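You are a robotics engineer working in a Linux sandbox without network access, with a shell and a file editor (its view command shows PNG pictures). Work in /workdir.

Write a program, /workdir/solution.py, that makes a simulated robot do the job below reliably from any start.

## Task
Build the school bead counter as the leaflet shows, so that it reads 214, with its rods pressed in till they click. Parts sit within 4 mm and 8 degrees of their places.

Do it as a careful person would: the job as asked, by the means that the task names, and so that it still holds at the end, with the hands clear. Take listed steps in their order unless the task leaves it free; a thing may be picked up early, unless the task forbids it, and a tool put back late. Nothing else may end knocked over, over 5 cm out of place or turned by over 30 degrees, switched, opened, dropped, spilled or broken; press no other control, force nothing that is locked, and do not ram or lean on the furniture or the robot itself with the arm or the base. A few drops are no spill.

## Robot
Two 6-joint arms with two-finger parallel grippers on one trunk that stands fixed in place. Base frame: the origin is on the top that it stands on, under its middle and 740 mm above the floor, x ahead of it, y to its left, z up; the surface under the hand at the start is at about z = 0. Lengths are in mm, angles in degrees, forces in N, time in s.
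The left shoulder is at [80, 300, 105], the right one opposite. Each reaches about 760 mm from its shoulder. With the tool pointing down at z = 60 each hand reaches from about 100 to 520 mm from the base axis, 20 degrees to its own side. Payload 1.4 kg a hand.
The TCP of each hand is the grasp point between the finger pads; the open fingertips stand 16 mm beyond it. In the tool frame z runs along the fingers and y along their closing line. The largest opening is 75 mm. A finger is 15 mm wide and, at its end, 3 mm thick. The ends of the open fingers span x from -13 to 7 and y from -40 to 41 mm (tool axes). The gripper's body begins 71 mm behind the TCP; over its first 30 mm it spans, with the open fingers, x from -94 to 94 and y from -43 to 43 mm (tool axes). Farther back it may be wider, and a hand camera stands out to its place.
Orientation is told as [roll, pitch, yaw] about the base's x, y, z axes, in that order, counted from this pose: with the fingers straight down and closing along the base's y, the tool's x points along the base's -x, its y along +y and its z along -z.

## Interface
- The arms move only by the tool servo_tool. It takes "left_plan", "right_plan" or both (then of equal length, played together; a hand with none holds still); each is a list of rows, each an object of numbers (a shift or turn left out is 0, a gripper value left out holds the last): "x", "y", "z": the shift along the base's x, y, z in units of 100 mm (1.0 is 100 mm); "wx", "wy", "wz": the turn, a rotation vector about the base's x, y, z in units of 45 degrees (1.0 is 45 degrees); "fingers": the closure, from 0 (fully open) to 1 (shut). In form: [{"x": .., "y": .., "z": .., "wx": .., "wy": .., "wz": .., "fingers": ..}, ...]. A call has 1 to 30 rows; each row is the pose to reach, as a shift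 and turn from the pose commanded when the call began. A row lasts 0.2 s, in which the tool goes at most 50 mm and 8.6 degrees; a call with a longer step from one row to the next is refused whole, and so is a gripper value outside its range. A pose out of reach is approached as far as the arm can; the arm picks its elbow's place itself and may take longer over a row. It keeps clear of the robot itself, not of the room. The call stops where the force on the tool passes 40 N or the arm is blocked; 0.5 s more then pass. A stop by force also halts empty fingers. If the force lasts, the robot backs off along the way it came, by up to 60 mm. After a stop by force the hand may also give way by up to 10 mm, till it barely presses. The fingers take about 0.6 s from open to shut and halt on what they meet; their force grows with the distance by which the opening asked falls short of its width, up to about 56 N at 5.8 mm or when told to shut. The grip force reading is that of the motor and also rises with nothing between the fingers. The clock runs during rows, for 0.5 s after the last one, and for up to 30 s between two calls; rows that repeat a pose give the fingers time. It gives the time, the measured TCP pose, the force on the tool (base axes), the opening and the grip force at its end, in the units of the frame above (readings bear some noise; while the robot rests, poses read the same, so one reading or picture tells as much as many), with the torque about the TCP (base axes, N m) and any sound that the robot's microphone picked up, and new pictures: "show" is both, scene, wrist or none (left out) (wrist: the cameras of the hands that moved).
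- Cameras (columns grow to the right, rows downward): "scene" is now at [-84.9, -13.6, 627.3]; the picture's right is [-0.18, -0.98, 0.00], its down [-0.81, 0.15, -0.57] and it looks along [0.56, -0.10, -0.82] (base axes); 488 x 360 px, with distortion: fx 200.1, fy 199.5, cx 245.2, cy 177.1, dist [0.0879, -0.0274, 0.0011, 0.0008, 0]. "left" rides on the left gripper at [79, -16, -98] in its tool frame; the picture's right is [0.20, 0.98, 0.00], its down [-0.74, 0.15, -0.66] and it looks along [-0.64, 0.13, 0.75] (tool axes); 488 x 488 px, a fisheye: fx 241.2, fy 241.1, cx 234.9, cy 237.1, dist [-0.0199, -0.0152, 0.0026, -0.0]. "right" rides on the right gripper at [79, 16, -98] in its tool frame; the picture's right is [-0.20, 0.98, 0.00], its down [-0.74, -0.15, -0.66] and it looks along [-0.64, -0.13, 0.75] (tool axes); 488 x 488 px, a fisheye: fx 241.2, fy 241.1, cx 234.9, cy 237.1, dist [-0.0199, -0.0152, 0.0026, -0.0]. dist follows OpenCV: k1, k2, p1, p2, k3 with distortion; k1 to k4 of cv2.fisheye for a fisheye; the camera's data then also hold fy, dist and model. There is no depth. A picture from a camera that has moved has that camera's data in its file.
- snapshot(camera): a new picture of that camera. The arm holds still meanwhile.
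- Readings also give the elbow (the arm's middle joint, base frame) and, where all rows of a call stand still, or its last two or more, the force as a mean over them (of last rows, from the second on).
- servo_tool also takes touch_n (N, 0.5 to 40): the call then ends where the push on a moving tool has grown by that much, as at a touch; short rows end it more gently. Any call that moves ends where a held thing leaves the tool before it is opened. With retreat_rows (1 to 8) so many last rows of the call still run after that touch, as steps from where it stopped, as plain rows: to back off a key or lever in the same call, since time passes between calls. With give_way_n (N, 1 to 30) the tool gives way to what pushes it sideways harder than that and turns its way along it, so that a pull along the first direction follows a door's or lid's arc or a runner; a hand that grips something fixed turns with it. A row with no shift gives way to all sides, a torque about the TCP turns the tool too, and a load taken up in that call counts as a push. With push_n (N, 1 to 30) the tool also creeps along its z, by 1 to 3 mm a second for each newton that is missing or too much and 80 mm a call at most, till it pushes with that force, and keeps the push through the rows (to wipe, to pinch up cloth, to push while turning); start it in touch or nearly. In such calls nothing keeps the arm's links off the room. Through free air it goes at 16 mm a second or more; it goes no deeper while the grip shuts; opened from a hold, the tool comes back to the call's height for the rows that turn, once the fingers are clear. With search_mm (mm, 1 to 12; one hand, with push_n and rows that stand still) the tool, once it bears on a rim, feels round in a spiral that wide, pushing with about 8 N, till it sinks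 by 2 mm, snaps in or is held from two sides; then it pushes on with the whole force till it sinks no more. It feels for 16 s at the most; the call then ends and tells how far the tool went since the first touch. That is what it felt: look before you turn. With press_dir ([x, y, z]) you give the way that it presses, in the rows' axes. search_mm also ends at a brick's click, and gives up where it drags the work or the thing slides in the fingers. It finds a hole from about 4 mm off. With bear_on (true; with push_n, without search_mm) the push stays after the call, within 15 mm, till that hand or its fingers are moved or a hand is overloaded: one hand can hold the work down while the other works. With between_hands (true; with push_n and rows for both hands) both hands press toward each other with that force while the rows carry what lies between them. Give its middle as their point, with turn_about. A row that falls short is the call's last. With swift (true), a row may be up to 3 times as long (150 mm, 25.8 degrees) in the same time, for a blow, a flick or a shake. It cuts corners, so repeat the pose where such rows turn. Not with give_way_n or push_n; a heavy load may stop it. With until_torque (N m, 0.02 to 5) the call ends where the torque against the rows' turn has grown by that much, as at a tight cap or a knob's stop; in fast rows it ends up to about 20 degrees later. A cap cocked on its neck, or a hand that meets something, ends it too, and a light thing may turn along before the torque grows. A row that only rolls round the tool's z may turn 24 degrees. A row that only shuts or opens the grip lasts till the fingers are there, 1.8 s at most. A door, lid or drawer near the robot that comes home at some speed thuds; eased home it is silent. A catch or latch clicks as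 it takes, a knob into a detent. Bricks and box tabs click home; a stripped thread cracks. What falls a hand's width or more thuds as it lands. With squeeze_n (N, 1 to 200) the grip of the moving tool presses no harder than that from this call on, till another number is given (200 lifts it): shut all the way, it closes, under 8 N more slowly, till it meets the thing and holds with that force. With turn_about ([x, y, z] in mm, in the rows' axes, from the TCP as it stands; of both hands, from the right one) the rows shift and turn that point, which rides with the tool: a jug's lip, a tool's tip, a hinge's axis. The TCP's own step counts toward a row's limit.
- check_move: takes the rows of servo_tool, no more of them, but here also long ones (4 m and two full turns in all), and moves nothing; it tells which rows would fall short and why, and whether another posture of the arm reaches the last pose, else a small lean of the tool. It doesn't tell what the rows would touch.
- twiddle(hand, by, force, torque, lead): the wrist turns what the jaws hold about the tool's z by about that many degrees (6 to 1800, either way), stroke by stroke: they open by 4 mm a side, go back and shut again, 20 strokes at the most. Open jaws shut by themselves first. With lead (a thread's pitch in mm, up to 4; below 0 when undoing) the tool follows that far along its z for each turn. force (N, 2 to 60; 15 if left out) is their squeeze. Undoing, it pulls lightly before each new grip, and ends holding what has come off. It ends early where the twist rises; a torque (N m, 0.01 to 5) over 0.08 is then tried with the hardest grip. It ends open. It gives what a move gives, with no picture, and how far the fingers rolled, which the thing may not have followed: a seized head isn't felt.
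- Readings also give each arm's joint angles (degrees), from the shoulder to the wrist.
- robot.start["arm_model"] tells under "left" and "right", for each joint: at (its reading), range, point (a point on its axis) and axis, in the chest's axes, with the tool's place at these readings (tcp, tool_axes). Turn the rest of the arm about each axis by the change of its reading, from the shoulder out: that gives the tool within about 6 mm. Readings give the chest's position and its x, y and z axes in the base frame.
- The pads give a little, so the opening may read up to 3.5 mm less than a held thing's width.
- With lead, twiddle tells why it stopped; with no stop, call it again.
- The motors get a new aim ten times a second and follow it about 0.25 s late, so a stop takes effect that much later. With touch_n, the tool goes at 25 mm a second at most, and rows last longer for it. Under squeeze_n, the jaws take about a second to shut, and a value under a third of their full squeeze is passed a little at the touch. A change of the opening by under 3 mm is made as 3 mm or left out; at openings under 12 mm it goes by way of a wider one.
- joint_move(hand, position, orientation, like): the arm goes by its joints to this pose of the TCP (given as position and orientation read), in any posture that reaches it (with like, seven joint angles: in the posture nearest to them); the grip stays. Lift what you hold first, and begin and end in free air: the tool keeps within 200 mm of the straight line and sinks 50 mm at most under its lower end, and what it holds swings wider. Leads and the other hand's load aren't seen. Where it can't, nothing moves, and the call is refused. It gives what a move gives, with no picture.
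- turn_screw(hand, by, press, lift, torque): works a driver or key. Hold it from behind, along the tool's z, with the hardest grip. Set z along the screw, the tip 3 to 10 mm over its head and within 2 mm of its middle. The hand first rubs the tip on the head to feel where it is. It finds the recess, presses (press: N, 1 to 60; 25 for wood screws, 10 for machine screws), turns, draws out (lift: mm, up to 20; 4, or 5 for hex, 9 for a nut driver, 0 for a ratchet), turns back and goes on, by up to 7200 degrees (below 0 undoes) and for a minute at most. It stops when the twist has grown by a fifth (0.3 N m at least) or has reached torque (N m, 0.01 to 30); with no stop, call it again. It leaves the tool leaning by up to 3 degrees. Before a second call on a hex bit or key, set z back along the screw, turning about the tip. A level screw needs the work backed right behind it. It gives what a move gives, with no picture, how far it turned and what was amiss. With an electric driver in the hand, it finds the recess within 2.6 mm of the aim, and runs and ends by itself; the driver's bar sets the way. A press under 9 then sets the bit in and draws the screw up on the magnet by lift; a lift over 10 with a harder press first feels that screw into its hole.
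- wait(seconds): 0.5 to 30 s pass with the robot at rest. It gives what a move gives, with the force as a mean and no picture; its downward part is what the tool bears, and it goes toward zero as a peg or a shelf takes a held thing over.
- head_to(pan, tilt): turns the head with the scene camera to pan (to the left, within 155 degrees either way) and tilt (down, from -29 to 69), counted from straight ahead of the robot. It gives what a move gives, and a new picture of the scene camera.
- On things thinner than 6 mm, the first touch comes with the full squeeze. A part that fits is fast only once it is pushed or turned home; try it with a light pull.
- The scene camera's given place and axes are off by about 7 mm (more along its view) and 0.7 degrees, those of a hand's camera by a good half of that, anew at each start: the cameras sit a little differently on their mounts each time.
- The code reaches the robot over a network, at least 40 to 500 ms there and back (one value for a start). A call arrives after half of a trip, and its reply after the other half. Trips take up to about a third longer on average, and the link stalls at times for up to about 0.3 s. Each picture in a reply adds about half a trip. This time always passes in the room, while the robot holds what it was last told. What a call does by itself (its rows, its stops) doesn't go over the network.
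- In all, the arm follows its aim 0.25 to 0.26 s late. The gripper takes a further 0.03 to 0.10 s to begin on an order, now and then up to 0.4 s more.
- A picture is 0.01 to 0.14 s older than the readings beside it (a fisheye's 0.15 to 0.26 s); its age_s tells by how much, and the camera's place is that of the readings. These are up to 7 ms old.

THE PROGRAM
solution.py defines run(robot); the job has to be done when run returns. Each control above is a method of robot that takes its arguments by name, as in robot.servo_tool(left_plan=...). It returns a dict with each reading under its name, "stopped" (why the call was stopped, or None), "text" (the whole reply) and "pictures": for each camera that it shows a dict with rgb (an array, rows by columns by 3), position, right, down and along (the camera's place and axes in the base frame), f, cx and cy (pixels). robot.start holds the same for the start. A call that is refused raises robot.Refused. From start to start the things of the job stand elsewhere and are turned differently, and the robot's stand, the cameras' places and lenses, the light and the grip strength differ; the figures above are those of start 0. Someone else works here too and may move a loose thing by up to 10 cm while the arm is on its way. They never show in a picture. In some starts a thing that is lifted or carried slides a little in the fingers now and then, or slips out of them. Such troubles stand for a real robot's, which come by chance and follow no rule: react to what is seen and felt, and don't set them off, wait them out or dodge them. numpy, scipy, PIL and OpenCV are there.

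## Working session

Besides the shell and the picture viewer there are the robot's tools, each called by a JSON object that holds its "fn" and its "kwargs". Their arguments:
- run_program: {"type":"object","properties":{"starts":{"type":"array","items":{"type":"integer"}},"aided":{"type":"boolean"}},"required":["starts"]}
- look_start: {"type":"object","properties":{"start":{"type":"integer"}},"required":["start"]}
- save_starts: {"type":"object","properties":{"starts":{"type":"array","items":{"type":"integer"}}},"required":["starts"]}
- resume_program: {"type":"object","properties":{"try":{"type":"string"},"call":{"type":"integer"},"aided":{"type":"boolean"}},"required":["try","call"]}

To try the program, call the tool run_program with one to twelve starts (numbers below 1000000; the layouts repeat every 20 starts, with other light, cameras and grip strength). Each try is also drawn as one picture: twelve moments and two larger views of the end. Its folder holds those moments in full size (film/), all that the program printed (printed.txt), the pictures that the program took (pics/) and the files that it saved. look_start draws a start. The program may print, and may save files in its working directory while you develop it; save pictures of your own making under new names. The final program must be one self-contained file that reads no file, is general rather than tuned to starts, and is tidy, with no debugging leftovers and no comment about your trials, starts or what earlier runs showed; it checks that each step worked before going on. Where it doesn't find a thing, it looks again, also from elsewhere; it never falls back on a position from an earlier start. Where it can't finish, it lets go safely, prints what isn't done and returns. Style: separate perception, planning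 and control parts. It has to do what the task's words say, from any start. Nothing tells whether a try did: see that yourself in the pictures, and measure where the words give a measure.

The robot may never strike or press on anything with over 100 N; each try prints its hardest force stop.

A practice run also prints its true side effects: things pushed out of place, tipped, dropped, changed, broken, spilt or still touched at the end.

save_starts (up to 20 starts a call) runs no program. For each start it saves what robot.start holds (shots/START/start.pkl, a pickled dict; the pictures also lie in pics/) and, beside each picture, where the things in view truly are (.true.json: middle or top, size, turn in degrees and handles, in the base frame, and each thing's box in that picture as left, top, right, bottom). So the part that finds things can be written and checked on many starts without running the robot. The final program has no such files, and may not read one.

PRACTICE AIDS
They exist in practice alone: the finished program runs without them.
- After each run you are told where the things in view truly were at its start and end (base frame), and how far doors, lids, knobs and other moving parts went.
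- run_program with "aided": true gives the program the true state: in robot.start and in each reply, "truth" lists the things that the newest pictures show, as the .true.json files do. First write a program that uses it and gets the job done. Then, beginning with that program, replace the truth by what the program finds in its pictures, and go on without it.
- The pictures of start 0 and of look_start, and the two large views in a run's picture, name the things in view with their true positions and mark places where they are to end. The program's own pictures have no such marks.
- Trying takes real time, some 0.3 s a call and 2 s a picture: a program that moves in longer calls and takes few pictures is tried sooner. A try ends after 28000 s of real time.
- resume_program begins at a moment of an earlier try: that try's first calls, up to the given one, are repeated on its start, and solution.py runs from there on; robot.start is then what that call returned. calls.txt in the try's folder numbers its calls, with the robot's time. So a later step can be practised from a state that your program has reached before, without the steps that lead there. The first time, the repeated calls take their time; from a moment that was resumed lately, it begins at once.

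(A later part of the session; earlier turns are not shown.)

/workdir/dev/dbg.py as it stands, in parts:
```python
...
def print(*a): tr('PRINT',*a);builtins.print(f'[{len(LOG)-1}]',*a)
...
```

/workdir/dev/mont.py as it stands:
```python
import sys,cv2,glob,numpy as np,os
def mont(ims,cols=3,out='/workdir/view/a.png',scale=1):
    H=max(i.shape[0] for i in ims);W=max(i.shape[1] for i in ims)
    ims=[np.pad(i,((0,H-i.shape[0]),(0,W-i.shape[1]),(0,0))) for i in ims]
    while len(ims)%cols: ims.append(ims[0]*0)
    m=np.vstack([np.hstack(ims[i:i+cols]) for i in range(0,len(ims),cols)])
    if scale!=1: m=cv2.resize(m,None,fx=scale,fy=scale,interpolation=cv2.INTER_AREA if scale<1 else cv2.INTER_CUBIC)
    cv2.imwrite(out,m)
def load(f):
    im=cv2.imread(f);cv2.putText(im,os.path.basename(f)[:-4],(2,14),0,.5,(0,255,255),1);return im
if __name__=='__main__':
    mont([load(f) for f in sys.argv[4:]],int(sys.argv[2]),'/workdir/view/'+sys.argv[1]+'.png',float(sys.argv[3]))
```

```bash
cd /workdir; cat src/35_scene.py; cat dev/dbg.py
```

```text
class Scene:
    """Keeps track of the parts: fits them anew in each view, and searches for those that aren't in their place."""
    DRIFT = np.array([0.3, 0.3, 0.0, 0.0, 0.0, 0.15])
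    NUDGE = np.array([6.0, 6.0, 0.0, 0.0, 0.0, 3.0])
    ANYWHERE = np.array([40.0, 40.0, 0.0, 0.0, 0.0, 8.0])
    SWAY = np.array([0.0, 0.0, 0.0, 0.08, 0.08, 0.0])
    SLIDE = np.array([4.0, 0.3, 6.0, 0.3, 7.0, 0.0])
    SIGHT = 480.0
    GIVE = 0.8

    def __init__(self, belief):
        self.belief = belief
        self.table, self.base, self.rail = Body(belief), Base(belief), Rail(belief)
        self.bead_tray, self.rod_tray = Tray(belief, "bead tray", 215, 130), Tray(belief, "rod tray", 210, 155)
        self.holder = Holder(belief, self.rod_tray)
        self.rods = [Rod(belief, self.holder) for _ in range(3)]
        self.beads = [Bead(belief, colour) for colour, count in COLUMNS for _ in range(count)]
        self.parts = [self.base, self.bead_tray, self.rod_tray, self.holder, self.rail] + self.rods + self.beads
        self.heaps = []

    # ---- What is known

    def obstacles(self, *left_out):
        """The solids of all that stands on the table."""
        standing = [part for part in self.parts if part.known and not isinstance(part.parent, Arm)]
        return self.heaps + [solid for part in standing if part not in left_out for solid in part.solids()]

    def screens(self, part):
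        """The solids that may hide a part, and those against which its edges don't show."""
        others = [other for other in self.parts if other is not part and other.known and not other.root().lost]
        alike = [other for other in others if isinstance(other, Bead) and other.colour == part.colour]
        return tuple([solid for other in group for solid in other.solids()] for group in (others, alike))

    def floor(self, point):
        """The height at which a small thing rests at this point."""
        for part, height in ((self.base, 2 * Base.half[2]), (self.bead_tray, Tray.FLOOR), (self.rod_tray, Tray.FLOOR)):
            if part.known and part.covers(point):
                return height
        return 0.0

    def loose_beads(self, colour):
        return [bead for bead in self.beads if bead.colour == colour and bead.parent is not self.base]

    # ---- What the hands have done and felt

    @staticmethod
    def _free(part):
        if isinstance(part.parent, Arm):
            part.parent.load = None
        elif part.parent is not None:
            part.parent.detach(part)

    def grasped(self, arm, part):
        """The arm has shut its fingers on the part, which lines the part up with the pads."""
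        local = inverse(arm.pose()) @ part.pose()
        point = np.clip(inverse(local)[:3, 3], -part.spine, part.spine)
        up = unit(local[:3, 2] * [1, 0, 1])
        across = EY if part.is_round else EY * np.sign(local[1, 1])
        axes = np.column_stack([np.cross(across, up), across, up])
        self._free(part)
        part.place(frame(apply(local, point) * [1, 0, 1] - axes @ point, axes), part.HELD_SIGMA, arm, point)
        arm.load = part

    def _felt(self, part, seat, axes, expected):
        """The held part lies at this distance from its seat along each of the axes."""
        miss = expected - axes @ (part.underside() + part.half[2] * EZ - seat.pose()[:3, 3])
        jacobian = axes @ motions(part.twists() - seat.body.twists(), part.underside())
        self.belief.correct(self.belief.save(), jacobian, miss, np.full(len(axes), 0.7 ** -2))

    def _swayed(self, seat):
        """The rods have some play in their holes: those that were touched may lean anew."""
        for rod in seat.rods():
            rod.place(rod.origin, rod.SEATED_SIGMA, self.base, rod.pivot)

    def missed(self, part, seat):
        """The held part bears on the rim of its seat."""
        self._felt(part, seat, EZ[None], -self.GIVE)
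        self._swayed(seat)

    def entered(self, part, seat):
        self._felt(part, seat, np.array([EX, EY]), 0.0)

    def released(self, arm, seat):
        """The arm has let go of its part at a seat."""
        part = arm.load
        if seat.body is self.table:
            self.set_down(part, part.position())
            return
        host = self.base if isinstance(seat.body, Rod) else seat.body
        self._free(part)
        self._swayed(seat)
        host.attach(part, seat.hole)
        host.root().loosen(self.NUDGE / 4)

    def set_down(self, part, point, lost=False):
        """The part is neither held nor in the counter, but rests at about this point."""
        self._free(part)
        part.place(flat_frame([*point[:2], self.floor(point) + part.half[2]], part.heading()), self.NUDGE / 3)
        part.lost = lost

    # ---- Pictures of the head's camera

    def overview(self, view):
        """Takes rough places for the lost parts from a view of the whole table."""
        self._search_beads(view, WORK_LOW, WORK_HIGH)
        for part in (self.base, self.bead_tray, self.rod_tray, self.rail):
            if part.lost and part.parent is None:
                self._search(view, part, WORK_LOW, WORK_HIGH)

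    def first_overview(self, view):
        """Finds the base, the beads with their tray, and the heaps of cloth."""
        self.heaps = find_heaps(view)
        self._search(view, self.base, WORK_LOW, WORK_HIGH)
        spots = [point for colour, count in COLUMNS for point in find_beads(view, colour)[:count]]
        if spots:
            self._search(view, self.bead_tray, *self._region(np.median(spots, 0)))
        self._search_beads(view, WORK_LOW, WORK_HIGH)

    # ---- Pictures of the hands' cameras

    def calibrate(self, view):
        """Lines up a hand's camera with the holes and beads; returns whether enough of them matched."""
        marks = [(bead.colour, bead, np.zeros(3)) for bead in self.beads if not bead.lost]
        spots = [(colour, view.project(point)) for colour, _ in COLUMNS for point in find_beads(view, colour)]
        if not self.base.lost:
            marks += [("hole", self.base, self.base.mouth(hole) - 1.4 * EZ) for hole in range(3)]
            spots += [("hole", view.project(point)) for point in find_holes(view, self.base.position())]
        return len(marks) > 2 and match_marks(view, marks, spots) > 2

    def anchor(self, arm):
        """Ties the frame of all poses to an arm: pictures can't tell a shift or turn of everything together."""
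        self.belief.freeze(np.r_[arm.shift[:2], arm.offset[0]])

    def observe(self, view, wanted=(), around=None):
        """Fits the parts in sight and searches for lost ones, around a point or their last place.

        Returns the parts that the view confirms.
        """
        confirmed, load, roots = [], view.camera.parent.load, [part.root() for part in wanted]
        if load and self._track_held(view, load):
            confirmed.append(load)
        for rod in filter(None, self.base.rods):
            rod.loosen(self.SWAY)
        for part in self.parts:
            if part.parent is not None:
                continue
            in_sight = part.known and (part in roots or np.linalg.norm(part.position() - view.eye()) < self.SIGHT)
            found = self._track(view, part) if in_sight else None
            if found is not None:
                part.lost = not found
            sought = part in roots or (found == [] and part in (self.base, self.rod_tray, self.bead_tray))
            if part.lost and sought:
                found = self._search(view, part, *self._region(part.position() if around is None else around))
            confirmed += found or []
            if found and part is self.rod_tray and not self.holder.known:
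                confirmed += self._find_holder(view)
        confirmed += self._search_beads(view, *self._region(view.eye(), self.SIGHT))
        if self.base in confirmed and not any(self.base.stacks):
            self.base.sense = np.clip(self.base.sense + read_labels(view, self.base, self.screens(self.base)[0]), -9, 9)
        return confirmed

    def _supports(self, view, part):
        carried = [other for other in self.parts if other.known and other is not part and other.root() is part]
        return fit_parts(view, [part] + carried, self.screens)

    def _fit(self, view, part):
        """Fits a part with what it carries; returns those whose outlines lie on edges, or None where too little shows."""
        supports = self._supports(view, part)
        if not supports:
            return None
        found = [other for other, support in supports.items() if support >= other.least_support]
        return found if part in found else []

    def _track(self, view, part):
        """Fits a part as lying where it lay, or else as having been nudged."""
        arm, position = view.camera.parent, part.position()
        if isinstance(part, (Bead, Rail)) and abs(self.floor(position) + part.half[2] - position[2]) > 1:
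            self.set_down(part, position, part.lost)
        for sigma, slack in ((self.DRIFT, 0.0), (self.NUDGE, 3.0)):
            saved = self.belief.save()
            part.loosen(sigma)
            self.belief.loosen(arm.slack, slack * arm.SLACK_SIGMA)
            found = self._fit(view, part)
            if found:
                return found
            self.belief.restore(saved)
            if found is None:
                break
        return found

    def _track_held(self, view, part):
        """Fits a held part as it last sat, or else as having slid and turned between the pads."""
        part.loosen(0.3 * part.HELD_SIGMA)
        saved = self.belief.save()
        steady = self._supports(view, part).get(part, 0.0)
        if steady < 0.85:
            fitted = self.belief.save()
            self.belief.restore(saved)
            part.loosen(self.SLIDE)
            if self._supports(view, part).get(part, 0.0) > max(steady + 0.1, 0.6):
                return True
            self.belief.restore(fitted)
        return steady >= part.least_support

    # ---- Searching

    @staticmethod
    def _region(middle, reach=140.0):
        return np.clip(middle[:2] - reach, WORK_LOW, WORK_HIGH - 50), np.clip(middle[:2] + reach, WORK_LOW + 50, WORK_HIGH)

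    def _adopt(self, view, part, point, heading):
        """Tries a place for a part whose middle shows at point; a hand's camera has to confirm it."""
        saved, earlier = self.belief.save(), (part.origin, part.parent, part.pivot)
        height = part.half[2] + (self.floor(point) if isinstance(part, (Bead, Rail)) else 0.0)
        sighted = height if part.is_round else height + part.half[2]
        point = view.eye() + (point - view.eye()) * (sighted - view.eye()[2]) / (point[2] - view.eye()[2])
        part.place(flat_frame([*point[:2], height], heading), self.ANYWHERE)
        pin(view, part, [np.zeros(3)] if part.is_round else [part.half * [sign, 0, 1] for sign in (1, -1)])
        part.lost = False
        found = [part] if view.fingers is None else self._fit(view, part)
        if found:
            part.known = True
            return found
        self.belief.restore(saved)
        part.origin, part.parent, part.pivot = earlier
        part.lost = True
        return []

    def _search(self, view, part, low, high):
        """Searches a region for the base, a tray or the rail."""
        if part.is_round:
            return []
        others = [other for other in (self.base, self.bead_tray, self.rod_tray) if other is not part and not other.lost]
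        top = 2 * part.half[2] + (Tray.FLOOR if part is self.rail else 0.0)
        for score, point, heading in find_rectangles(view, part.half, top, part.colour or "wood", low, high, 3.0)[:3]:
            if part.known and abs(wrap(heading - part.heading())) > 90:
                heading += 180
            taken = part is not self.rail and any(other.covers(point, 30) for other in others)
            found = self._adopt(view, part, point, heading) if score > 0.25 and not taken else []
            if found:
                return found
        return []

    def _search_beads(self, view, low, high):
        """Gives each lost bead a place of its colour that no other bead has; returns those beads."""
        found = []
        for colour, _ in COLUMNS:
            lost = [bead for bead in self.loose_beads(colour) if bead.lost and bead.parent is None]
            taken = [solid for part in self.beads + [self.base] if not part.lost for solid in part.solids()]
            for point in find_beads(view, colour, low, high, taken) if lost else []:
                bead = min(lost, key=lambda bead: np.linalg.norm(bead.position() - point), default=None)
                if bead and self._adopt(view, bead, point, 0.0):
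                    lost.remove(bead)
                    found.append(bead)
        return found

    def _find_holder(self, view):
        """Finds on which side of their tray the rods stand; returns them with their holder."""
        def fit(side):
            self.holder.place(frame([0, side * Holder.OFF_MIDDLE, Tray.FLOOR + Holder.half[2] - self.rod_tray.half[2]]),
                              [1.0, 1.0, 0.3, 0.0, 0.0, 0.5], self.rod_tray)
            for hole, rod in enumerate(self.rods):
                self.holder.attach(rod, hole)
            return fit_parts(view, [self.holder] + self.rods, self.screens).get(self.holder, 0.0)

        saved, supports = self.belief.save(), {}
        for side in (1, -1):
            supports[side] = fit(side)
            self.belief.restore(saved)
        side = max(supports, key=supports.get)
        if supports[side] < max(0.6, supports[-side] + 0.15):
            return []
        fit(side)
        for part in [self.holder] + self.rods:
            part.known, part.lost = True, False
        return [self.holder] + self.rods


# ---------------- development wrapper ----------------
import pickle,time,traceback,builtins
np.set_printoptions(precision=1,suppress=True,linewidth=220)
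TR=[];LOG=[];STATE={'truth':None,'t':0,'fits':[],'n':0,'pic':0,'ims':[]}
def tr(*a): TR.append(f'[{len(LOG)-1} {STATE["t"]:.0f}s] '+' '.join(map(str,a)))
def print(*a): tr('PRINT',*a);builtins.print(f'[{len(LOG)-1}]',*a)
class Logged:
    def __init__(s,robot): s._r=robot;s.start=robot.start;s.Refused=robot.Refused;LOG.append(('start',{},robot.start))
    def __getattr__(s,name):
        def call(**kw):
            rep=getattr(s._r,name)(**kw);small=dict(rep)
            if rep.get('pictures'): small['pictures']={k:{a:b for a,b in v.items() if a!='rgb'} for k,v in rep['pictures'].items()}
            LOG.append((name,kw,small));STATE['t']=rep.get('time_s',STATE['t'])
            if rep.get('pictures'): STATE['truth']=rep.get('truth');STATE['pic']=len(LOG)-1
            if rep.get('heard') or rep.get('stopped'): tr('HEARD',rep.get('heard'),'STOP',rep['stopped'])
            extra=[l for l in rep['text'].split('\n') if l and not l.startswith(('left_','right_','chest','head','time','left joints','right joints','heard'))]
            if extra and name not in('snapshot','check_move'): tr('TEXT',extra)
            return rep
        return call
def overlay(view,scene,gain=110):
    im=np.clip(view.image[...,::-1]*gain*[.75,1,1.16],0,255).astype(np.uint8);sc=2
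    im=cv2.resize(im,None,fx=sc,fy=sc,interpolation=cv2.INTER_CUBIC)
    for p in scene.parts:
        if not p.known: continue
        o=Outline(view,p,*scene.screens(p))
        if len(o.local)==0: continue
        pl,me=o.edges(3.);good=((np.abs(pl)<1.2)&(me>.25)).any(1)
        for u,g in zip(o.start,good):
            x,y=np.round((u+.5)*sc-.5).astype(int)
            if 0<=x<im.shape[1] and 0<=y<im.shape[0]: im[y:y+2,x:x+2]=(0,0,255) if p.lost else (255,255,0) if g else (255,0,255)
    cv2.putText(im,str(len(LOG)-1),(5,40),0,1.3,(0,255,255),3)
    return im
def short(p): return p.colour[0].upper() if isinstance(p,Bead) else {'base':'B','rod':'r','rail':'RL','bead tray':'bt','rod tray':'rt','rod holder':'H'}.get(p.name,'f')
_fit_parts=fit_parts
def fit_parts(view,parts,*a):
    S=_fit_parts(view,parts,*a)
    if S: STATE['fits'].append('/'.join(f'{short(p)}{"*" if isinstance(p.parent,Arm) else ""}{"" if S[p]>=p.least_support else "!"}{min(99,100*S[p]):.0f}' for p in parts if p in S))
    return S
TN={'base':'bead counter base','rod':'wooden counter rod','rail':'blue top rail','bead tray':'white bead tray','rod tray':'white rod tray'}
def true_of(p):
    T=STATE['truth'] or [];T=T.get('things',T) if isinstance(T,dict) else T
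    c=[np.array(t['centre'],float) for t in T if t['name']==TN.get(p.name,p.name)]
    return min(c,key=lambda c:np.linalg.norm(c-p.position())) if c else None
def hook(cls,name,after,before=None):
    f=getattr(cls,name)
    def g(self,*a,**k):
        if before: before(self,*a,**k)
        r=f(self,*a,**k)
        if after: after(self,r,*a,**k)
        return r
    setattr(cls,name,g)
def seen(self,r,view,wanted=(),around=None):
    out='look '+' '.join(STATE['fits']);STATE['fits']=[]
    ps=list(wanted)+[p for p in self.parts if isinstance(p.parent,Arm)]
    for p in ps:
        t=true_of(p);out+=f' | {short(p)} {p.position()}'+('' if t is None else f' e{p.position()-t}')
        if isinstance(p.parent,(Arm,Base)): out+=f' {"held" if isinstance(p.parent,Arm) else "seat"} {self.belief.mean[p.block]}'
    tr(out,'sense',self.base.sense);cv2.imwrite(f'o{len(LOG)-1:03d}.jpg',overlay(view,self),[1,85])
hook(Scene,'observe',seen)
def over(self,r,view):
    tr('overview',[(short(p),p.position()[:2].round().tolist()) for p in self.parts if not p.lost and p.parent is None]);cv2.imwrite(f'o{len(LOG)-1:03d}.jpg',overlay(view,self),[1,85])
hook(Scene,'overview',over);hook(Scene,'first_overview',over)
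hook(Scene,'calibrate',lambda s,r,v:tr('calibrate',r))
def desc(arm,P):
    lean=np.degrees(np.arctan2(-P[2,0],-P[2,2]));h=bearing(np.cross(P[:3,1],EZ))
    return f'{arm.side[0]} {P[:3,3].round()} L{lean:.0f} d{wrap(h-bearing(P[:3,3]-arm.foot)):.0f} m{arm.margin(P):.0f}'
hook(Worker,'pick',None,lambda s,g:tr('PICK',g.part.name,desc(g.arm,g.pose()),'o',g.opening))
def chosen(s,r,options):
    tr('chosen',type(r).__name__,r and desc(r.arm,r.pose()),r and round(r.score,1),'rejected',STATE.pop('rej',0))
hook(Worker,'first_in_reach',chosen)
def cleared(s,r,readings): STATE['rej']=STATE.get('rej',0)+(not r)
hook(Hand,'clears_robot',cleared)
hook(Worker,'put_down',None,lambda s,h,pl:tr('PUT DOWN',[p.pose()[:3,3].round() for p in pl[:4]]))
hook(Worker,'go_to_lookout',lambda s,r,hs,t,f=None:tr('lookout',r and desc(r.arm,r.arm.pose()),'at',t))
hook(Scene,'grasped',lambda s,r,arm,p:tr('grasped',arm.opening,p.origin[:3,3],p.origin[:3,2]*57.3))
def rel(p,seat): return apply(inverse(seat.pose()),p.underside()+p.half[2]*EZ)
hook(Scene,'missed',None,lambda s,p,seat:tr('MISSED',rel(p,seat)))
hook(Scene,'entered',None,lambda s,p,seat:tr('entered',rel(p,seat)))
hook(Assembly,'attempt',None,lambda s,name,a:tr('==',name))
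def force(h): return np.array(next(r for n,k,r in LOG[::-1] if h.side+'_contact_force' in r)[h.side+'_contact_force'])
hook(Hand,'push',lambda h,r,pose,stride,F=0:tr('push',F,'rest',h.arm.pose()[:3,3]-pose[:3,3],'F',force(h),'w',h.arm.opening))
def settled(h,r,pose,tol,point=(0,0,0)):
    m=apply(pose,point)-apply(h.arm.pose(),point)
    if np.linalg.norm(m*[1,1,.6])>tol: tr('unsettled',m,round(gap_between(pose,h.arm.pose())[1],1),'F',force(h))
hook(Hand,'settle',settled)
def followed(h,r,poses,*a,**k):
    d,w=gap_between(poses[-1],h.arm.pose())
    if d>9 or w>3: tr('lag',round(d,1),round(w,1),h.arm.pose()[:3,3]-poses[-1][:3,3],'F',force(h))
hook(Hand,'follow',followed)
EV=[];DEPTH=[0]
def enc(sc,x):
    if isinstance(x,View): return ('view',x.fingers.parent.side if x.fingers else 'scene',STATE['pic'],x.fingers and x.fingers.parent.opening)
    if isinstance(x,Arm): return ('arm',x.side)
    if isinstance(x,Part): return ('part',sc.parts.index(x))
    if isinstance(x,Seat): return ('seat',type(x).__name__,-1 if x.body is sc.table else sc.parts.index(x.body),x.local,x.depth,x.hole)
    if isinstance(x,tuple): return ('tuple',[enc(sc,y) for y in x])
    return ('raw',x)
def record(name):
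    f=getattr(Scene,name)
    def g(self,*a,**k):
        if not DEPTH[0]: EV.append((name,len(LOG)-1,[enc(self,x) for x in a],k))
        DEPTH[0]+=1
        try: return f(self,*a,**k)
        finally: DEPTH[0]-=1
    setattr(Scene,name,g)
for _n in 'grasped missed entered released set_down overview first_overview calibrate anchor observe'.split(): record(_n)
hook(Arm,'moved_to',lambda s,r,reading:EV.append(('moved',len(LOG)-1,s.side,reading)))
_run=run
def run(robot):
    t0=time.time()
    try: _run(Logged(robot))
    except Exception: print(traceback.format_exc())
    finally:
        builtins.print('calls',len(LOG),'pics',sum(n=='snapshot' for n,k,r in LOG),'cpu %.0f'%time.process_time())
        open('trace.txt','w').write('\n'.join(TR)+'\n');pickle.dump(LOG,open('log.pkl','wb'));pickle.dump(EV,open('events.pkl','wb'))
```

```bash
cd /workdir; ls runs; cat dev/scan.py dev/q.py dev/tp.py; python3 dev/scan.py 012 | cut -c1-220 | head -120
```

```text
002_start1
003_start14
004_start14
005_start14
006_start14
007_start14
008_start0
008_start1
008_start14
009_start10
009_start11
009_start12
009_start13
009_start2
009_start3
009_start4
009_start5
009_start6
009_start7
009_start8
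009_start9
010_start9
011_start3
012_start12
012_start14
012_start15
012_start16
012_start17
012_start18
012_start19
012_start20
012_start23
012_start27
012_start6
012_start9
import re,sys,glob,numpy as np
num=lambda s:np.array(s.split(),float)
for f in sorted(glob.glob(f'/workdir/runs/{sys.argv[1]}*/trace.txt')):
    out=[]
    for l in open(f):
        m=re.search(r'\| B \[(.*?)\] e\[(.*?)\] \| (\w+) \[(.*?)\] e\[(.*?)\] held \[(.*?)\]',l)
        if m:
            rel=num(m[5])-num(m[2]);h=num(m[6])
            if np.abs(h[:3]).max()>2 or np.abs(h[3:]).max()>1.8 or np.hypot(*rel[:2])>2.8: out.append(f"{l.split()[0][1:]}:{m[3]} rel{rel.round(1)} h{h}")
    print(f.split('/')[-2],len(out),*out[:4],sep='\n   ' if out else ' ')
from L import *
n,s=sys.argv[1],sys.argv[2]
L=pickle.load(open(f'/workdir/runs/{n}_start{s}/log.pkl','rb'))
for i in map(int,sys.argv[3:]):
    name,kw,r=L[i];h='right' if 'right_plan' in kw else 'left'
    print(i,name,h,len(kw.get(h+'_plan',[])),r.get(h+'_position'),r.get(h+'_orientation'),r.get(h+'_joint angles'),r.get(h+'_elbow'))
# offline planning on the true layouts
from L import *
def things(i):
    T={}
    for f in glob.glob(f'/workdir/shots/{i}/pics/*.true.json'):
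        for t in json.load(open(f))['things']: T[(t['name'],tuple(t['centre']))]=t
    return list(T.values())
def true_scene(i):
    T=things(i);s=start(i);b=Belief();sc=Scene(b)
    arms=[Arm(b,h,(60,y),rpose(s,h)) for h,y in(('right',-300),('left',300))]
    g=lambda n:[t for t in T if t['name']==n]
    def put(p,pos,yaw,parent=None): p.place(flat_frame(pos,yaw),np.zeros(6),parent);p.known,p.lost=True,False
    t=g('bead counter base')[0];put(sc.base,t['centre'],t['yaw'])
    t=g('white rod tray')[0];put(sc.rod_tray,[*t['centre'][:2],6.5],t['yaw'])
    put(sc.holder,[0,40,10.5],0,sc.rod_tray)
    for k,r in enumerate(sc.rods): sc.holder.attach(r,k);r.known,r.lost=True,False
    t=g('blue top rail')[0];put(sc.rail,t['centre'],t['yaw'])
    t=g('white bead tray')
    if t: put(sc.bead_tray,[*t[0]['centre'][:2],6.5],t[0]['yaw'])
    else:
        r=min((x for x in g('red bead') if x['centre'][2]>9),key=lambda x:x['centre'][1]);put(sc.bead_tray,[r['centre'][0]+28,r['centre'][1]+48,6.5],-90)
    for c,_ in COLUMNS:
        for bd,t in zip([x for x in sc.beads if x.colour==c],g(c+' bead')): put(bd,np.array(t['centre'])-[0,0,.5],0)
    cam=Camera(b,picture_pose(s['pictures']['scene']));sc.heaps=find_heaps(View(s['pictures']['scene'],cam))
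    return sc,arms,Planner(sc,arms)
def desc(arm,P):
    q=arm.kinematics.joints(P);lean=np.degrees(np.arctan2(-P[2,0],-P[2,2]));h=bearing(np.cross(P[:3,1],EZ))
    return f'{arm.side[0]} L{lean:.0f} d{wrap(h-bearing(P[:3,3]-arm.foot)):.0f} m{arm.margin(P):.0f}'
def go(pl,arm,P):
    a=pl.column(arm,arm.pose());c=pl.column(arm,P);legs=pl.cruise(arm,a[-1],c[-1]);arm.moved_to(arm.reading_for(P))
    return ('' if legs and len(legs)==1 else f' v{legs and len(legs)}')+('' if c[-1][2,3]>200 else f' top{c[-1][2,3]:.0f}')
best=lambda os:max(os,key=lambda o:o.score,default=None)
def do(sc,pl,part,seats):
    G=list(pl.grips(part,seats));g=best(G)
    if not g: return None
    arm=g.arm;arm.opening=g.opening
    for o in pl.arms:
        if o is not arm: o.moved_to(o.reading_for(pl.home(o)))
    gap=clearance(moved_spheres(g.pose(),gripper_spheres(arm.side,g.opening)),sc.obstacles(part))
    pl.trial_route(arm,g.pose(),10.)
    out=f'n{len(G)} '+desc(arm,g.pose())+f' o{g.opening} c{gap:.0f}'+go(pl,arm,g.pose());sc.grasped(arm,part);arm.opening=2*part.half[1]
    st=next(filter(None,(best(pl.stances(arm,s)) for s in seats)),None)
    if not st: return out+' NO STANCE'
    out+=' > '+desc(arm,st.pose(7))+go(pl,arm,st.pose())
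    if isinstance(part,Bead) and st.depth: out+=f' dp{pl.free_depth(st,70):.0f}'
    if isinstance(part,Rail): out+=f' tilt{np.degrees(np.arccos(st.turn[2,2])):.0f} x{part.pivot[0]:.0f}'
    if isinstance(part,Rod): out+=f' g{75-part.pivot[2]:.0f}'
    sc.released(arm,st.seat)
    return out
def job(sc,pl,parts,seat):
    parts=sorted(parts,key=lambda r:np.linalg.norm(r.position()-seat.pose()[:3,3]))
    for p in parts:
        r=do(sc,pl,p,[seat])
        if r: return r
    for p in parts:
        r=do(sc,pl,p,pl.relay_places(p,seat))
        if r: return 'RELAY '+r+str(p.position())+' '+str(do(sc,pl,p,[seat]))
    return 'NONE'
if __name__=='__main__':
  for i in map(int,sys.argv[1:]):
    t0=time.time();sc,arms,pl=true_scene(i);base=sc.base;base.sense=1;R=[]
    for hole in sorted(range(3),key=lambda h:-apply(base.pose(),base.mouth(h))[1]):
        R.append(job(sc,pl,[r for r in sc.rods if r not in base.rods],Seat(base,frame(base.mouth(hole)+75*EZ),20.,hole)))
    for k,(c,n) in enumerate(COLUMNS):
        for j in range(n): R.append(job(sc,pl,sc.loose_beads(c),Seat(base.rods[k],frame(81.5*EZ),40.,k)))
    R.append(job(sc,pl,[sc.rail],RailSeat(base)))
    V=os.environ.get('V')
    print('==',i,'%.0fs'%(time.time()-t0),''.join(r.split()[1] if r[0]=='n' else '*' for r in R),' | '.join(f'{k}: {r}' for k,r in enumerate(R) if V or k==10 or r[0]!='n' or ' v' in r or 'NO' in r or 'top' in r or int(r.split()[0][1:])<12 and k>2))
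012_start12
   9
   147:R rel[ 2.9  1.4 -0.7] h[-0.3 -0.1 -0.6 -0.1 -0.2  0. ]
   177:Y rel[ 2.2 -2.3 -2.7] h[ 0.1 -0.1  2.6 -0.1  6.3  0. ]
   182:Y rel[ 1.6 -3.7 -2.4] h[-0.1  0.   2.9  0.   5.9 -0. ]
   184:Y rel[ 0.7 -4.  -2.9] h[-0.2  0.1  3.   0.1  5.7 -0.1]
012_start14
   9
   169:R rel[ 3.4  1.5 -1.5] h[ 0.4  0.  -0.2 -0.  -0.4  0. ]
   171:R rel[ 3.2  1.1 -1.4] h[ 0.5  0.  -0.4 -0.1 -0.2  0. ]
   173:R rel[ 2.7  0.8 -0.9] h[ 0.6  0.1 -0.5 -0.1 -0.1  0. ]
   196:R rel[ 3.3  0.6 -0.5] h[ 0.8  0.1  1.  -0.  -0.   0. ]
012_start15 0
012_start16
   4
   195:Y rel[ 3.   2.  -4.1] h[-0.7 -0.1  3.9 -0.1  7.3  0. ]
   198:Y rel[ 3.5  2.7 -3.7] h[-0.9 -0.2  4.2 -0.1  6.9  0. ]
   200:Y rel[ 3.3  2.8 -4. ] h[-1.1 -0.3  4.5 -0.2  6.8  0.1]
   202:Y rel[ 4.   2.8 -4.4] h[-1.2 -0.4  4.6 -0.2  6.9  0.1]
012_start17
   4
   141:R rel[ 2.3  2.  -0.7] h[ 0.7 -0.1 -0.1 -0.1 -0.1  0. ]
   255:G rel[ 3.3  1.  -2.5] h[ 0.4 -0.1 -0.9 -0.1 -1.2  0. ]
   257:G rel[ 3.   1.1 -2.3] h[ 0.5 -0.2 -1.2 -0.1 -1.4  0. ]
   308:RL rel[2.2 1.8 0. ] h[-1.9  0.8 -0.2  0.5  0.2  0.2]
012_start18
   3
   332:RL rel[ 2.9 -0.7  1.7] h[-1.2  0.4 -0.8  0.1  0.6  0.1]
   334:RL rel[ 3.1 -1.1  2.2] h[-1.6  0.4 -1.   0.1  0.8  0.2]
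   337:RL rel[ 3.4 -1.2  2. ] h[-2.   0.4 -1.2  0.2  1.   0.2]
012_start19
   3
   28:r rel[ 0.7 -1.3 -3.5] h[ 0.8  0.2  4.1 -0.   0.1  0. ]
   32:r rel[ 0.9 -0.8 -4.5] h[ 0.3  0.2  4.2  0.1 -0.5 -0. ]
   172:R rel[ 0.4 -0.4 -0.8] h[-0.7  0.2  1.3 -0.   4.   0. ]
012_start20
   18
   139:R rel[2.8 0.7 0. ] h[-0.4  0.1 -0.5  0.1 -0.3 -0. ]
   201:Y rel[ 4.6  1.3 -3. ] h[ 0.2 -0.3  3.4 -0.1  5.8  0. ]
   204:Y rel[ 6.3  1.1 -4.1] h[-0.5 -0.2  5.7 -0.1  7.2  0.1]
   206:Y rel[ 7.3  0.6 -4.2] h[-0.8 -0.2  6.3 -0.2  6.7  0.1]
012_start23 0
012_start27
   3
   168:Y rel[ 2.7  0.5 -2.4] h[ 0.6 -0.2  1.6 -0.   4.4  0. ]
   170:Y rel[ 4.   0.4 -3.8] h[ 0.2 -0.4  3.4 -0.1  7.5  0. ]
   172:Y rel[ 4.3  0.7 -3.5] h[ 0.3 -0.4  3.7 -0.1  8.1  0. ]
012_start6
   1
   137:R rel[ 4.   0.2 -5.3] h[-0.2 -0.2  4.6 -0.1  7.9  0. ]
012_start9
   19
   180:Y rel[ 3.6  1.8 -4.6] h[-0.4 -0.1  4.  -0.1  7.4  0.1]
   185:Y rel[ 3.6  1.3 -4.2] h[-0.3 -0.1  4.3 -0.1  7.6  0. ]
   187:Y rel[ 3.8  1.3 -4.4] h[-0.4 -0.3  4.3 -0.2  7.7  0.1]
   189:Y rel[ 3.7  0.7 -3.5] h[-0.5 -0.4  4.5 -0.2  7.5  0.1]
```

```bash
cd /workdir; cat dev/L.py; cat dev/e6.py; grep -n "chosen\|PRINT\|PICK" runs/012_start16/trace.txt | tail -30 | cut -c1-200; python3 - <<'E'
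import pickle
M=pickle.load(open('/workdir/runs/010_start9/map.pkl','rb'))
print(len(M))
import collections
c=collections.Counter((m[0],tuple(m[1])) for m in M);print(c)
for m in M[:3]: print(m)
E
```

```text
import glob,json,sys,pickle,time,os
for _f in sorted(glob.glob('/workdir/src/*.py')): exec(compile(open(_f).read(),_f,'exec'))
from mont import mont
np.set_printoptions(precision=2,suppress=True,linewidth=200)
def loadlog(n): return pickle.load(open(glob.glob(f'/workdir/runs/{n:03d}_*/log.pkl')[0],'rb'))
def start(i): return pickle.load(open(f'/workdir/shots/{i}/start.pkl','rb'))
def truth(i): return json.load(open(f'/workdir/shots/{i}/pics/000_scene.true.json'))['things']
def rpose(rep,h):
    r,p,y=rep[h+'_orientation'];return frame(rep[h+'_position'],rotation(EZ*y)@rotation(EY*p)@rotation(EX*r)@TOOL_DOWN)
def overlay(view,parts,solids=lambda p:((),()),sc=1,gain=110):
    im=np.clip(view.image[...,::-1]*gain*[.75,1,1.16],0,255).astype(np.uint8)
    im=cv2.resize(im,None,fx=sc,fy=sc,interpolation=cv2.INTER_CUBIC)
    for p in parts:
        o=Outline(view,p,*solids(p))
        if len(o.local)==0: continue
        pl,me=o.edges(3.);good=((np.abs(pl)<1)&(me>.25)).any(1)
        for u,g in zip(o.start,good):
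            x,y=np.round((u+.5)*sc-.5).astype(int)
            if 0<=x<im.shape[1] and 0<=y<im.shape[0]: im[y:y+1+(sc>1),x:x+1+(sc>1)]=(255,255,0) if g else (255,0,255)
    return im

import pickle
def run(robot):
    w=Worker(robot);right,left=w.hands
    for h in w.hands: w.park(h)
    out=[];n=0
    for h in w.hands:
        arm=h.arm
        for b in [(117,221),(129,237),(151,287),(168,283),(120,193)]:
            for lean in (-40,-25,-10,5,20,35,50,60):
                for head in range(0,360,15):
                    P=flat_frame([*b,6.5],head)@inverse(low_hold(lean,-6.5*EZ,2.5))
                    if arm.margin(P)<2: continue
                    col=w.planner.column(arm,P)
                    qa,qb=arm.kinematics.joints(h.aim),arm.kinematics.joints(col[-1])
                    path=[arm.kinematics.chain(q)[0] for q in np.linspace(qa,qb,7)[1:]]+col[-2:2:-2]
                    path+=[shifted(P,z*EZ) for z in (40,25,12,0,-8)]
                    rows=[dict(zip(("x","y","z","wx","wy","wz"),np.r_[(s[:3,3]-h.aim[:3,3])/100,turn_of(s[:3,:3]@h.aim[:3,:3].T)/45].tolist())) for s in path]
                    try:
                        r=robot.check_move(**{h.side+'_plan':rows});t=r['text']
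                        if n<2: print({k:v for k,v in r.items()})
                    except robot.Refused as e: t='REFUSED '+str(e)
                    n+=1;out.append((h.side,b,lean,head,len(rows),P,t))
    pickle.dump(out,open('map.pkl','wb'));print(n)
138:[239 432s] PICK green bead r [248. 126.  23.] L20 d-6 m39 o 50
142:[248 448s] chosen Stance r [ 308. -114.  178.] L19 d7 m15 25.9 rejected 0
156:[275 488s] chosen Grip r [246. 174.  23.] L20 d-39 m24 82.2 rejected 0
157:[275 488s] PICK green bead r [246. 174.  23.] L20 d-39 m24 o 50
161:[287 507s] chosen Stance r [ 308. -114.  180.] L20 d-8 m16 25.9 rejected 0
170:[309 543s] chosen NoneType None None rejected 4
171:[313 543s] chosen NoneType None None rejected 4
172:[313 543s] PRINT threading a green bead: there is no way to grip the green bead
173:[318 550s] chosen NoneType None None rejected 4
174:[322 550s] chosen NoneType None None rejected 4
175:[322 550s] PRINT threading a green bead: there is no way to grip the green bead
176:[327 558s] chosen NoneType None None rejected 4
177:[331 558s] chosen NoneType None None rejected 4
178:[331 558s] PRINT threading a green bead: there is no way to grip the green bead
179:[336 566s] chosen NoneType None None rejected 4
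180:[340 566s] chosen NoneType None None rejected 4
181:[340 566s] PRINT threading a green bead: there is no way to grip the green bead
182:[345 575s] chosen NoneType None None rejected 4
183:[349 575s] chosen NoneType None None rejected 4
184:[349 575s] PRINT threading a green bead: there is no way to grip the green bead
185:[354 584s] chosen NoneType None None rejected 4
186:[358 584s] chosen NoneType None None rejected 4
187:[358 584s] PRINT threading a green bead: there is no way to grip the green bead
188:[363 593s] chosen NoneType None None rejected 4
189:[367 593s] chosen NoneType None None rejected 4
190:[367 593s] PRINT threading a green bead: there is no way to grip the green bead
191:[372 601s] chosen NoneType None None rejected 4
192:[376 601s] chosen NoneType None None rejected 4
193:[376 601s] PRINT threading a green bead: there is no way to grip the green bead
194:[376 601s] PRINT Not done: threading a green bead, and the steps after it.
731
Counter({('left', (120, 193)): 112, ('left', (151, 287)): 108, ('left', (168, 283)): 107, ('left', (117, 221)): 105, ('left', (129, 237)): 105, ('right', (120, 193)): 66, ('right', (117, 221)): 44, ('right', (129, 237)): 40, ('right', (151, 287)): 22, ('right', (168, 283)): 22})
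('right', (117, 221), -40, 195, 15, array([[ 7.39942112e-01,  2.58819045e-01,  6.20885153e-01,
         1.10025606e+02],
       [ 1.98266891e-01, -9.65925826e-01,  1.66365675e-01,
         2.19131217e+02],
       [ 6.42787610e-01,  0.00000000e+00, -7.66044443e-01,
         1.92562244e+01],
       [ 0.00000000e+00,  0.00000000e+00,  0.00000000e+00,
         1.00000000e+00]]), 'right hand would fall short: row 5, 6, 7, 8, 9, 10, 11, 12, 13, 14, 15 (row 5: joint 4 at its end (1 is at the shoulder); short by 177.0 mm and 307.0 degrees; no clear posture reaches the last pose from here)')
('right', (117, 221), -40, 330, 15, array([[ -0.66341395,   0.5       ,  -0.5566704 , 123.25307059],
       [  0.38302222,   0.8660254 ,   0.3213938 , 217.38978801],
       [  0.64278761,   0.        ,  -0.76604444,  19.25622436],
       [  0.        ,   0.        ,   0.        ,   1.        ]]), 'every row is in reach')
('right', (117, 221), -25, 195, 15, array([[ 8.75426098e-01,  2.58819045e-01,  4.08217894e-01,
         1.13532505e+02],
       [ 2.34569716e-01, -9.65925826e-01,  1.09381655e-01,
         2.20070888e+02],
       [ 4.22618262e-01,  0.00000000e+00, -9.06307787e-01,
         1.99592524e+01],
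       [ 0.00000000e+00,  0.00000000e+00,  0.00000000e+00,
         1.00000000e+00]]), 'right hand would fall short: row 5, 6, 7, 8, 9, 10, 11, 12, 13, 14, 15 (row 5: joint 4 at its end (1 is at the shoulder); short by 167.0 mm and 295.0 degrees; no clear posture reaches the last pose from here)')
```

```bash
cd /workdir; python3 - <<'E'
import pickle
for s in (16,19,23):
    L=pickle.load(open(f'/workdir/runs/012_start{s}/log.pkl','rb'))
    cm=[(i,k,r) for i,(n,k,r) in enumerate(L) if n=='check_move']
    print('START',s,len(cm))
    seen=set()
    for i,k,r in cm[-14:]:
        print(i,list(k)[0],len(list(k.values())[0]),r['text'][:420].replace('\n',' / '))
E
```

```text
START 16 85
362 left_plan 20 left hand would fall short: row 9, 10, 11, 12, 13, 14, 15, 16 (row 9: the arm would meet the robot's body; short by 23.0 mm and 8.0 degrees; another posture of the arm reaches the last pose)
363 left_plan 20 left hand would fall short: row 9, 10, 11, 12, 13, 14, 15, 16, 17, 18, 19, 20 (row 9: the arm would meet the robot's body; short by 25.0 mm and 7.0 degrees; no clear posture reaches the last pose from here; it does with the tool turned by [-14.0, 4.0, 0.0] degrees about the base axes)
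364 left_plan 20 left hand would fall short: row 9, 10, 11, 12, 13, 14, 15, 16, 17, 18, 19, 20 (row 9: the arm would meet the robot's body; short by 25.0 mm and 7.0 degrees; no clear posture reaches the last pose from here; it does with the tool turned by [-14.0, 4.0, 0.0] degrees about the base axes)
365 left_plan 20 left hand would fall short: row 9, 10, 11, 12, 15 (row 9: the arm would meet the robot's body; short by 23.0 mm and 8.0 degrees; another posture of the arm reaches the last pose)
366 left_plan 20 left hand would fall short: row 9, 10, 11, 12, 13, 14, 15, 16, 17, 18, 19, 20 (row 9: the arm would meet the robot's body; short by 25.0 mm and 7.0 degrees; no clear posture reaches the last pose from here; it does with the tool turned by [-14.0, 4.0, 0.0] degrees about the base axes)
367 left_plan 20 left hand would fall short: row 9, 10, 11, 12, 13, 14, 15, 16 (row 9: the arm would meet the robot's body; short by 23.0 mm and 8.0 degrees; another posture of the arm reaches the last pose)
369 left_plan 20 left hand would fall short: row 9, 10, 11, 12, 15 (row 9: the arm would meet the robot's body; short by 22.0 mm and 8.0 degrees; another posture of the arm reaches the last pose)
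370 left_plan 20 left hand would fall short: row 9, 10, 11, 12, 13, 14, 15, 16, 17, 18, 19, 20 (row 9: the arm would meet the robot's body; short by 23.0 mm and 7.0 degrees; no clear posture reaches the last pose from here; it does with the tool turned by [-14.0, 4.0, 0.0] degrees about the base axes)
371 left_plan 20 left hand would fall short: row 9, 10, 11, 12, 13, 14, 15, 16 (row 9: the arm would meet the robot's body; short by 22.0 mm and 8.0 degrees; another posture of the arm reaches the last pose)
372 left_plan 20 left hand would fall short: row 9, 10, 11, 12, 13, 14, 15, 16, 17, 18, 19, 20 (row 9: the arm would meet the robot's body; short by 23.0 mm and 7.0 degrees; no clear posture reaches the last pose from here; it does with the tool turned by [-14.0, 4.0, 0.0] degrees about the base axes)
373 left_plan 20 left hand would fall short: row 9, 10, 11, 12, 13, 14, 15, 16, 17, 18, 19, 20 (row 9: the arm would meet the robot's body; short by 23.0 mm and 7.0 degrees; no clear posture reaches the last pose from here; it does with the tool turned by [-14.0, 4.0, 0.0] degrees about the base axes)
374 left_plan 20 left hand would fall short: row 9, 10, 11, 12, 15 (row 9: the arm would meet the robot's body; short by 22.0 mm and 8.0 degrees; another posture of the arm reaches the last pose)
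375 left_plan 20 left hand would fall short: row 9, 10, 11, 12, 13, 14, 15, 16, 17, 18, 19, 20 (row 9: the arm would meet the robot's body; short by 23.0 mm and 7.0 degrees; no clear posture reaches the last pose from here; it does with the tool turned by [-14.0, 4.0, 0.0] degrees about the base axes)
376 left_plan 20 left hand would fall short: row 9, 10, 11, 12, 13, 14, 15, 16 (row 9: the arm would meet the robot's body; short by 22.0 mm and 8.0 degrees; another posture of the arm reaches the last pose)
START 19 95
357 right_plan 23 right hand would fall short: row 15, 17, 18, 20, 21, 22, 23 (row 15: the arm would meet the other arm; short by 17.0 mm and 0.0 degrees; no clear posture reaches the last pose from here; it does with the tool turned by [5.0, 12.0, 7.0] degrees about the base axes)
358 left_plan 23 left hand would fall short: row 18, 19, 21, 22, 23 (row 18: the arm would meet the robot's body; short by 11.0 mm and 0.0 degrees; no clear posture reaches the last pose from here; it does with the tool turned by [-11.0, 11.0, 0.0] degrees about the base axes)
359 left_plan 21 left hand would fall short: row 16, 19, 20, 21 (row 16: the arm would meet the robot's body; short by 10.0 mm and 0.0 degrees; another posture of the arm reaches the last pose)
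360 right_plan 23 right hand would fall short: row 15, 17, 18, 19, 20, 21, 22, 23 (row 15: the arm would meet the other arm; short by 17.0 mm and 0.0 degrees; no clear posture reaches the last pose from here; it does with the tool turned by [5.0, 12.0, 7.0] degrees about the base axes)
361 left_plan 23 left hand would fall short: row 20, 21, 22, 23 (row 20: the arm would meet the robot's body; short by 6.0 mm and 3.0 degrees; no clear posture reaches the last pose from here; it does with the tool turned by [-11.0, 11.0, 0.0] degrees about the base axes)
362 left_plan 21 left hand would fall short: row 19, 20, 21 (row 19: the arm would meet the robot's body; short by 5.0 mm and 1.0 degrees; no clear posture reaches the last pose from here; it does with the tool turned by [0.0, 15.0, 3.0] degrees about the base axes)
364 right_plan 23 right hand would fall short: row 15, 17, 18, 20, 21, 22, 23 (row 15: the arm would meet the other arm; short by 17.0 mm and 0.0 degrees; no clear posture reaches the last pose from here; it does with the tool turned by [5.0, 12.0, 7.0] degrees about the base axes)
365 right_plan 23 right hand would fall short: row 15, 17, 18, 19, 20, 21, 22, 23 (row 15: the arm would meet the other arm; short by 17.0 mm and 0.0 degrees; no clear posture reaches the last pose from here; it does with the tool turned by [5.0, 12.0, 7.0] degrees about the base axes)
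366 right_plan 23 right hand would fall short: row 15, 17, 18, 20, 21, 22, 23 (row 15: the arm would meet the other arm; short by 17.0 mm and 0.0 degrees; no clear posture reaches the last pose from here; it does with the tool turned by [5.0, 12.0, 7.0] degrees about the base axes)
367 left_plan 23 left hand would fall short: row 18, 19, 21, 22, 23 (row 18: the arm would meet the robot's body; short by 11.0 mm and 0.0 degrees; no clear posture reaches the last pose from here; it does with the tool turned by [-11.0, 11.0, 0.0] degrees about the base axes)
368 left_plan 21 left hand would fall short: row 16, 19, 20, 21 (row 16: the arm would meet the robot's body; short by 11.0 mm and 0.0 degrees; another posture of the arm reaches the last pose)
369 right_plan 23 right hand would fall short: row 15, 17, 18, 19, 20, 21, 22, 23 (row 15: the arm would meet the other arm; short by 17.0 mm and 0.0 degrees; no clear posture reaches the last pose from here; it does with the tool turned by [5.0, 12.0, 7.0] degrees about the base axes)
370 left_plan 23 left hand would fall short: row 20, 21, 22, 23 (row 20: the arm would meet the robot's body; short by 6.0 mm and 3.0 degrees; no clear posture reaches the last pose from here; it does with the tool turned by [-11.0, 11.0, 0.0] degrees about the base axes)
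371 left_plan 21 left hand would fall short: row 19, 20, 21 (row 19: the arm would meet the robot's body; short by 5.0 mm and 1.0 degrees; no clear posture reaches the last pose from here; it does with the tool turned by [0.0, 15.0, 3.0] degrees about the base axes)
START 23 104
214 right_plan 23 right hand would fall short: row 20, 21, 22, 23 (row 20: the arm would meet the robot's body; short by 16.0 mm and 2.0 degrees; no clear posture reaches the last pose from here)
215 right_plan 23 right hand would fall short: row 21, 22, 23 (row 21: the arm would meet the robot's body; short by 4.0 mm and 0.0 degrees; no clear posture reaches the last pose from here; it does with the tool turned by [8.0, 13.0, 0.0] degrees about the base axes)
217 right_plan 23 right hand would fall short: row 21, 22, 23 (row 21: the arm would meet the robot's body; short by 17.0 mm and 0.0 degrees; no clear posture reaches the last pose from here; it does with the tool turned by [-8.0, 8.0, 10.0] degrees about the base axes)
218 right_plan 23 right hand would fall short: row 20, 21, 22, 23 (row 20: the arm would meet the robot's body; short by 12.0 mm and 1.0 degrees; no clear posture reaches the last pose from here; it does with the tool turned by [10.0, 25.0, 14.0] degrees about the base axes)
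219 right_plan 23 right hand would fall short: row 21, 22 (row 21: the arm would meet the robot's body; short by 9.0 mm and 0.0 degrees; another posture of the arm reaches the last pose)
220 right_plan 23 right hand would fall short: row 20, 21, 22, 23 (row 20: the arm would meet the robot's body; short by 9.0 mm and 1.0 degrees; no clear posture reaches the last pose from here; it does with the tool turned by [4.0, 26.0, 14.0] degrees about the base axes)
221 right_plan 23 right hand would fall short: row 20, 21, 22, 23 (row 20: the arm would meet the robot's body; short by 16.0 mm and 2.0 degrees; no clear posture reaches the last pose from here)
222 right_plan 23 right hand would fall short: row 21, 22 (row 21: the arm would meet the robot's body; short by 5.0 mm and 0.0 degrees; no clear posture reaches the last pose from here; it does with the tool turned by [8.0, 13.0, 0.0] degrees about the base axes)
223 right_plan 23 right hand would fall short: row 21, 22, 23 (row 21: the arm would meet the robot's body; short by 17.0 mm and 0.0 degrees; no clear posture reaches the last pose from here; it does with the tool turned by [-8.0, 8.0, 10.0] degrees about the base axes)
224 right_plan 23 right hand would fall short: row 20, 21, 22, 23 (row 20: the arm would meet the robot's body; short by 12.0 mm and 1.0 degrees; no clear posture reaches the last pose from here; it does with the tool turned by [10.0, 25.0, 14.0] degrees about the base axes)
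225 right_plan 23 right hand would fall short: row 21, 22 (row 21: the arm would meet the robot's body; short by 9.0 mm and 0.0 degrees; another posture of the arm reaches the last pose)
226 right_plan 23 right hand would fall short: row 20, 21, 22, 23 (row 20: the arm would meet the robot's body; short by 9.0 mm and 1.0 degrees; no clear posture reaches the last pose from here; it does with the tool turned by [4.0, 26.0, 14.0] degrees about the base axes)
227 right_plan 23 right hand would fall short: row 20, 21, 22, 23 (row 20: the arm would meet the robot's body; short by 16.0 mm and 2.0 degrees; no clear posture reaches the last pose from here)
228 right_plan 23 right hand would fall short: row 21, 22 (row 21: the arm would meet the robot's body; short by 5.0 mm and 0.0 degrees; no clear posture reaches the last pose from here; it does with the tool turned by [8.0, 13.0, 0.0] degrees about the base axes)
```

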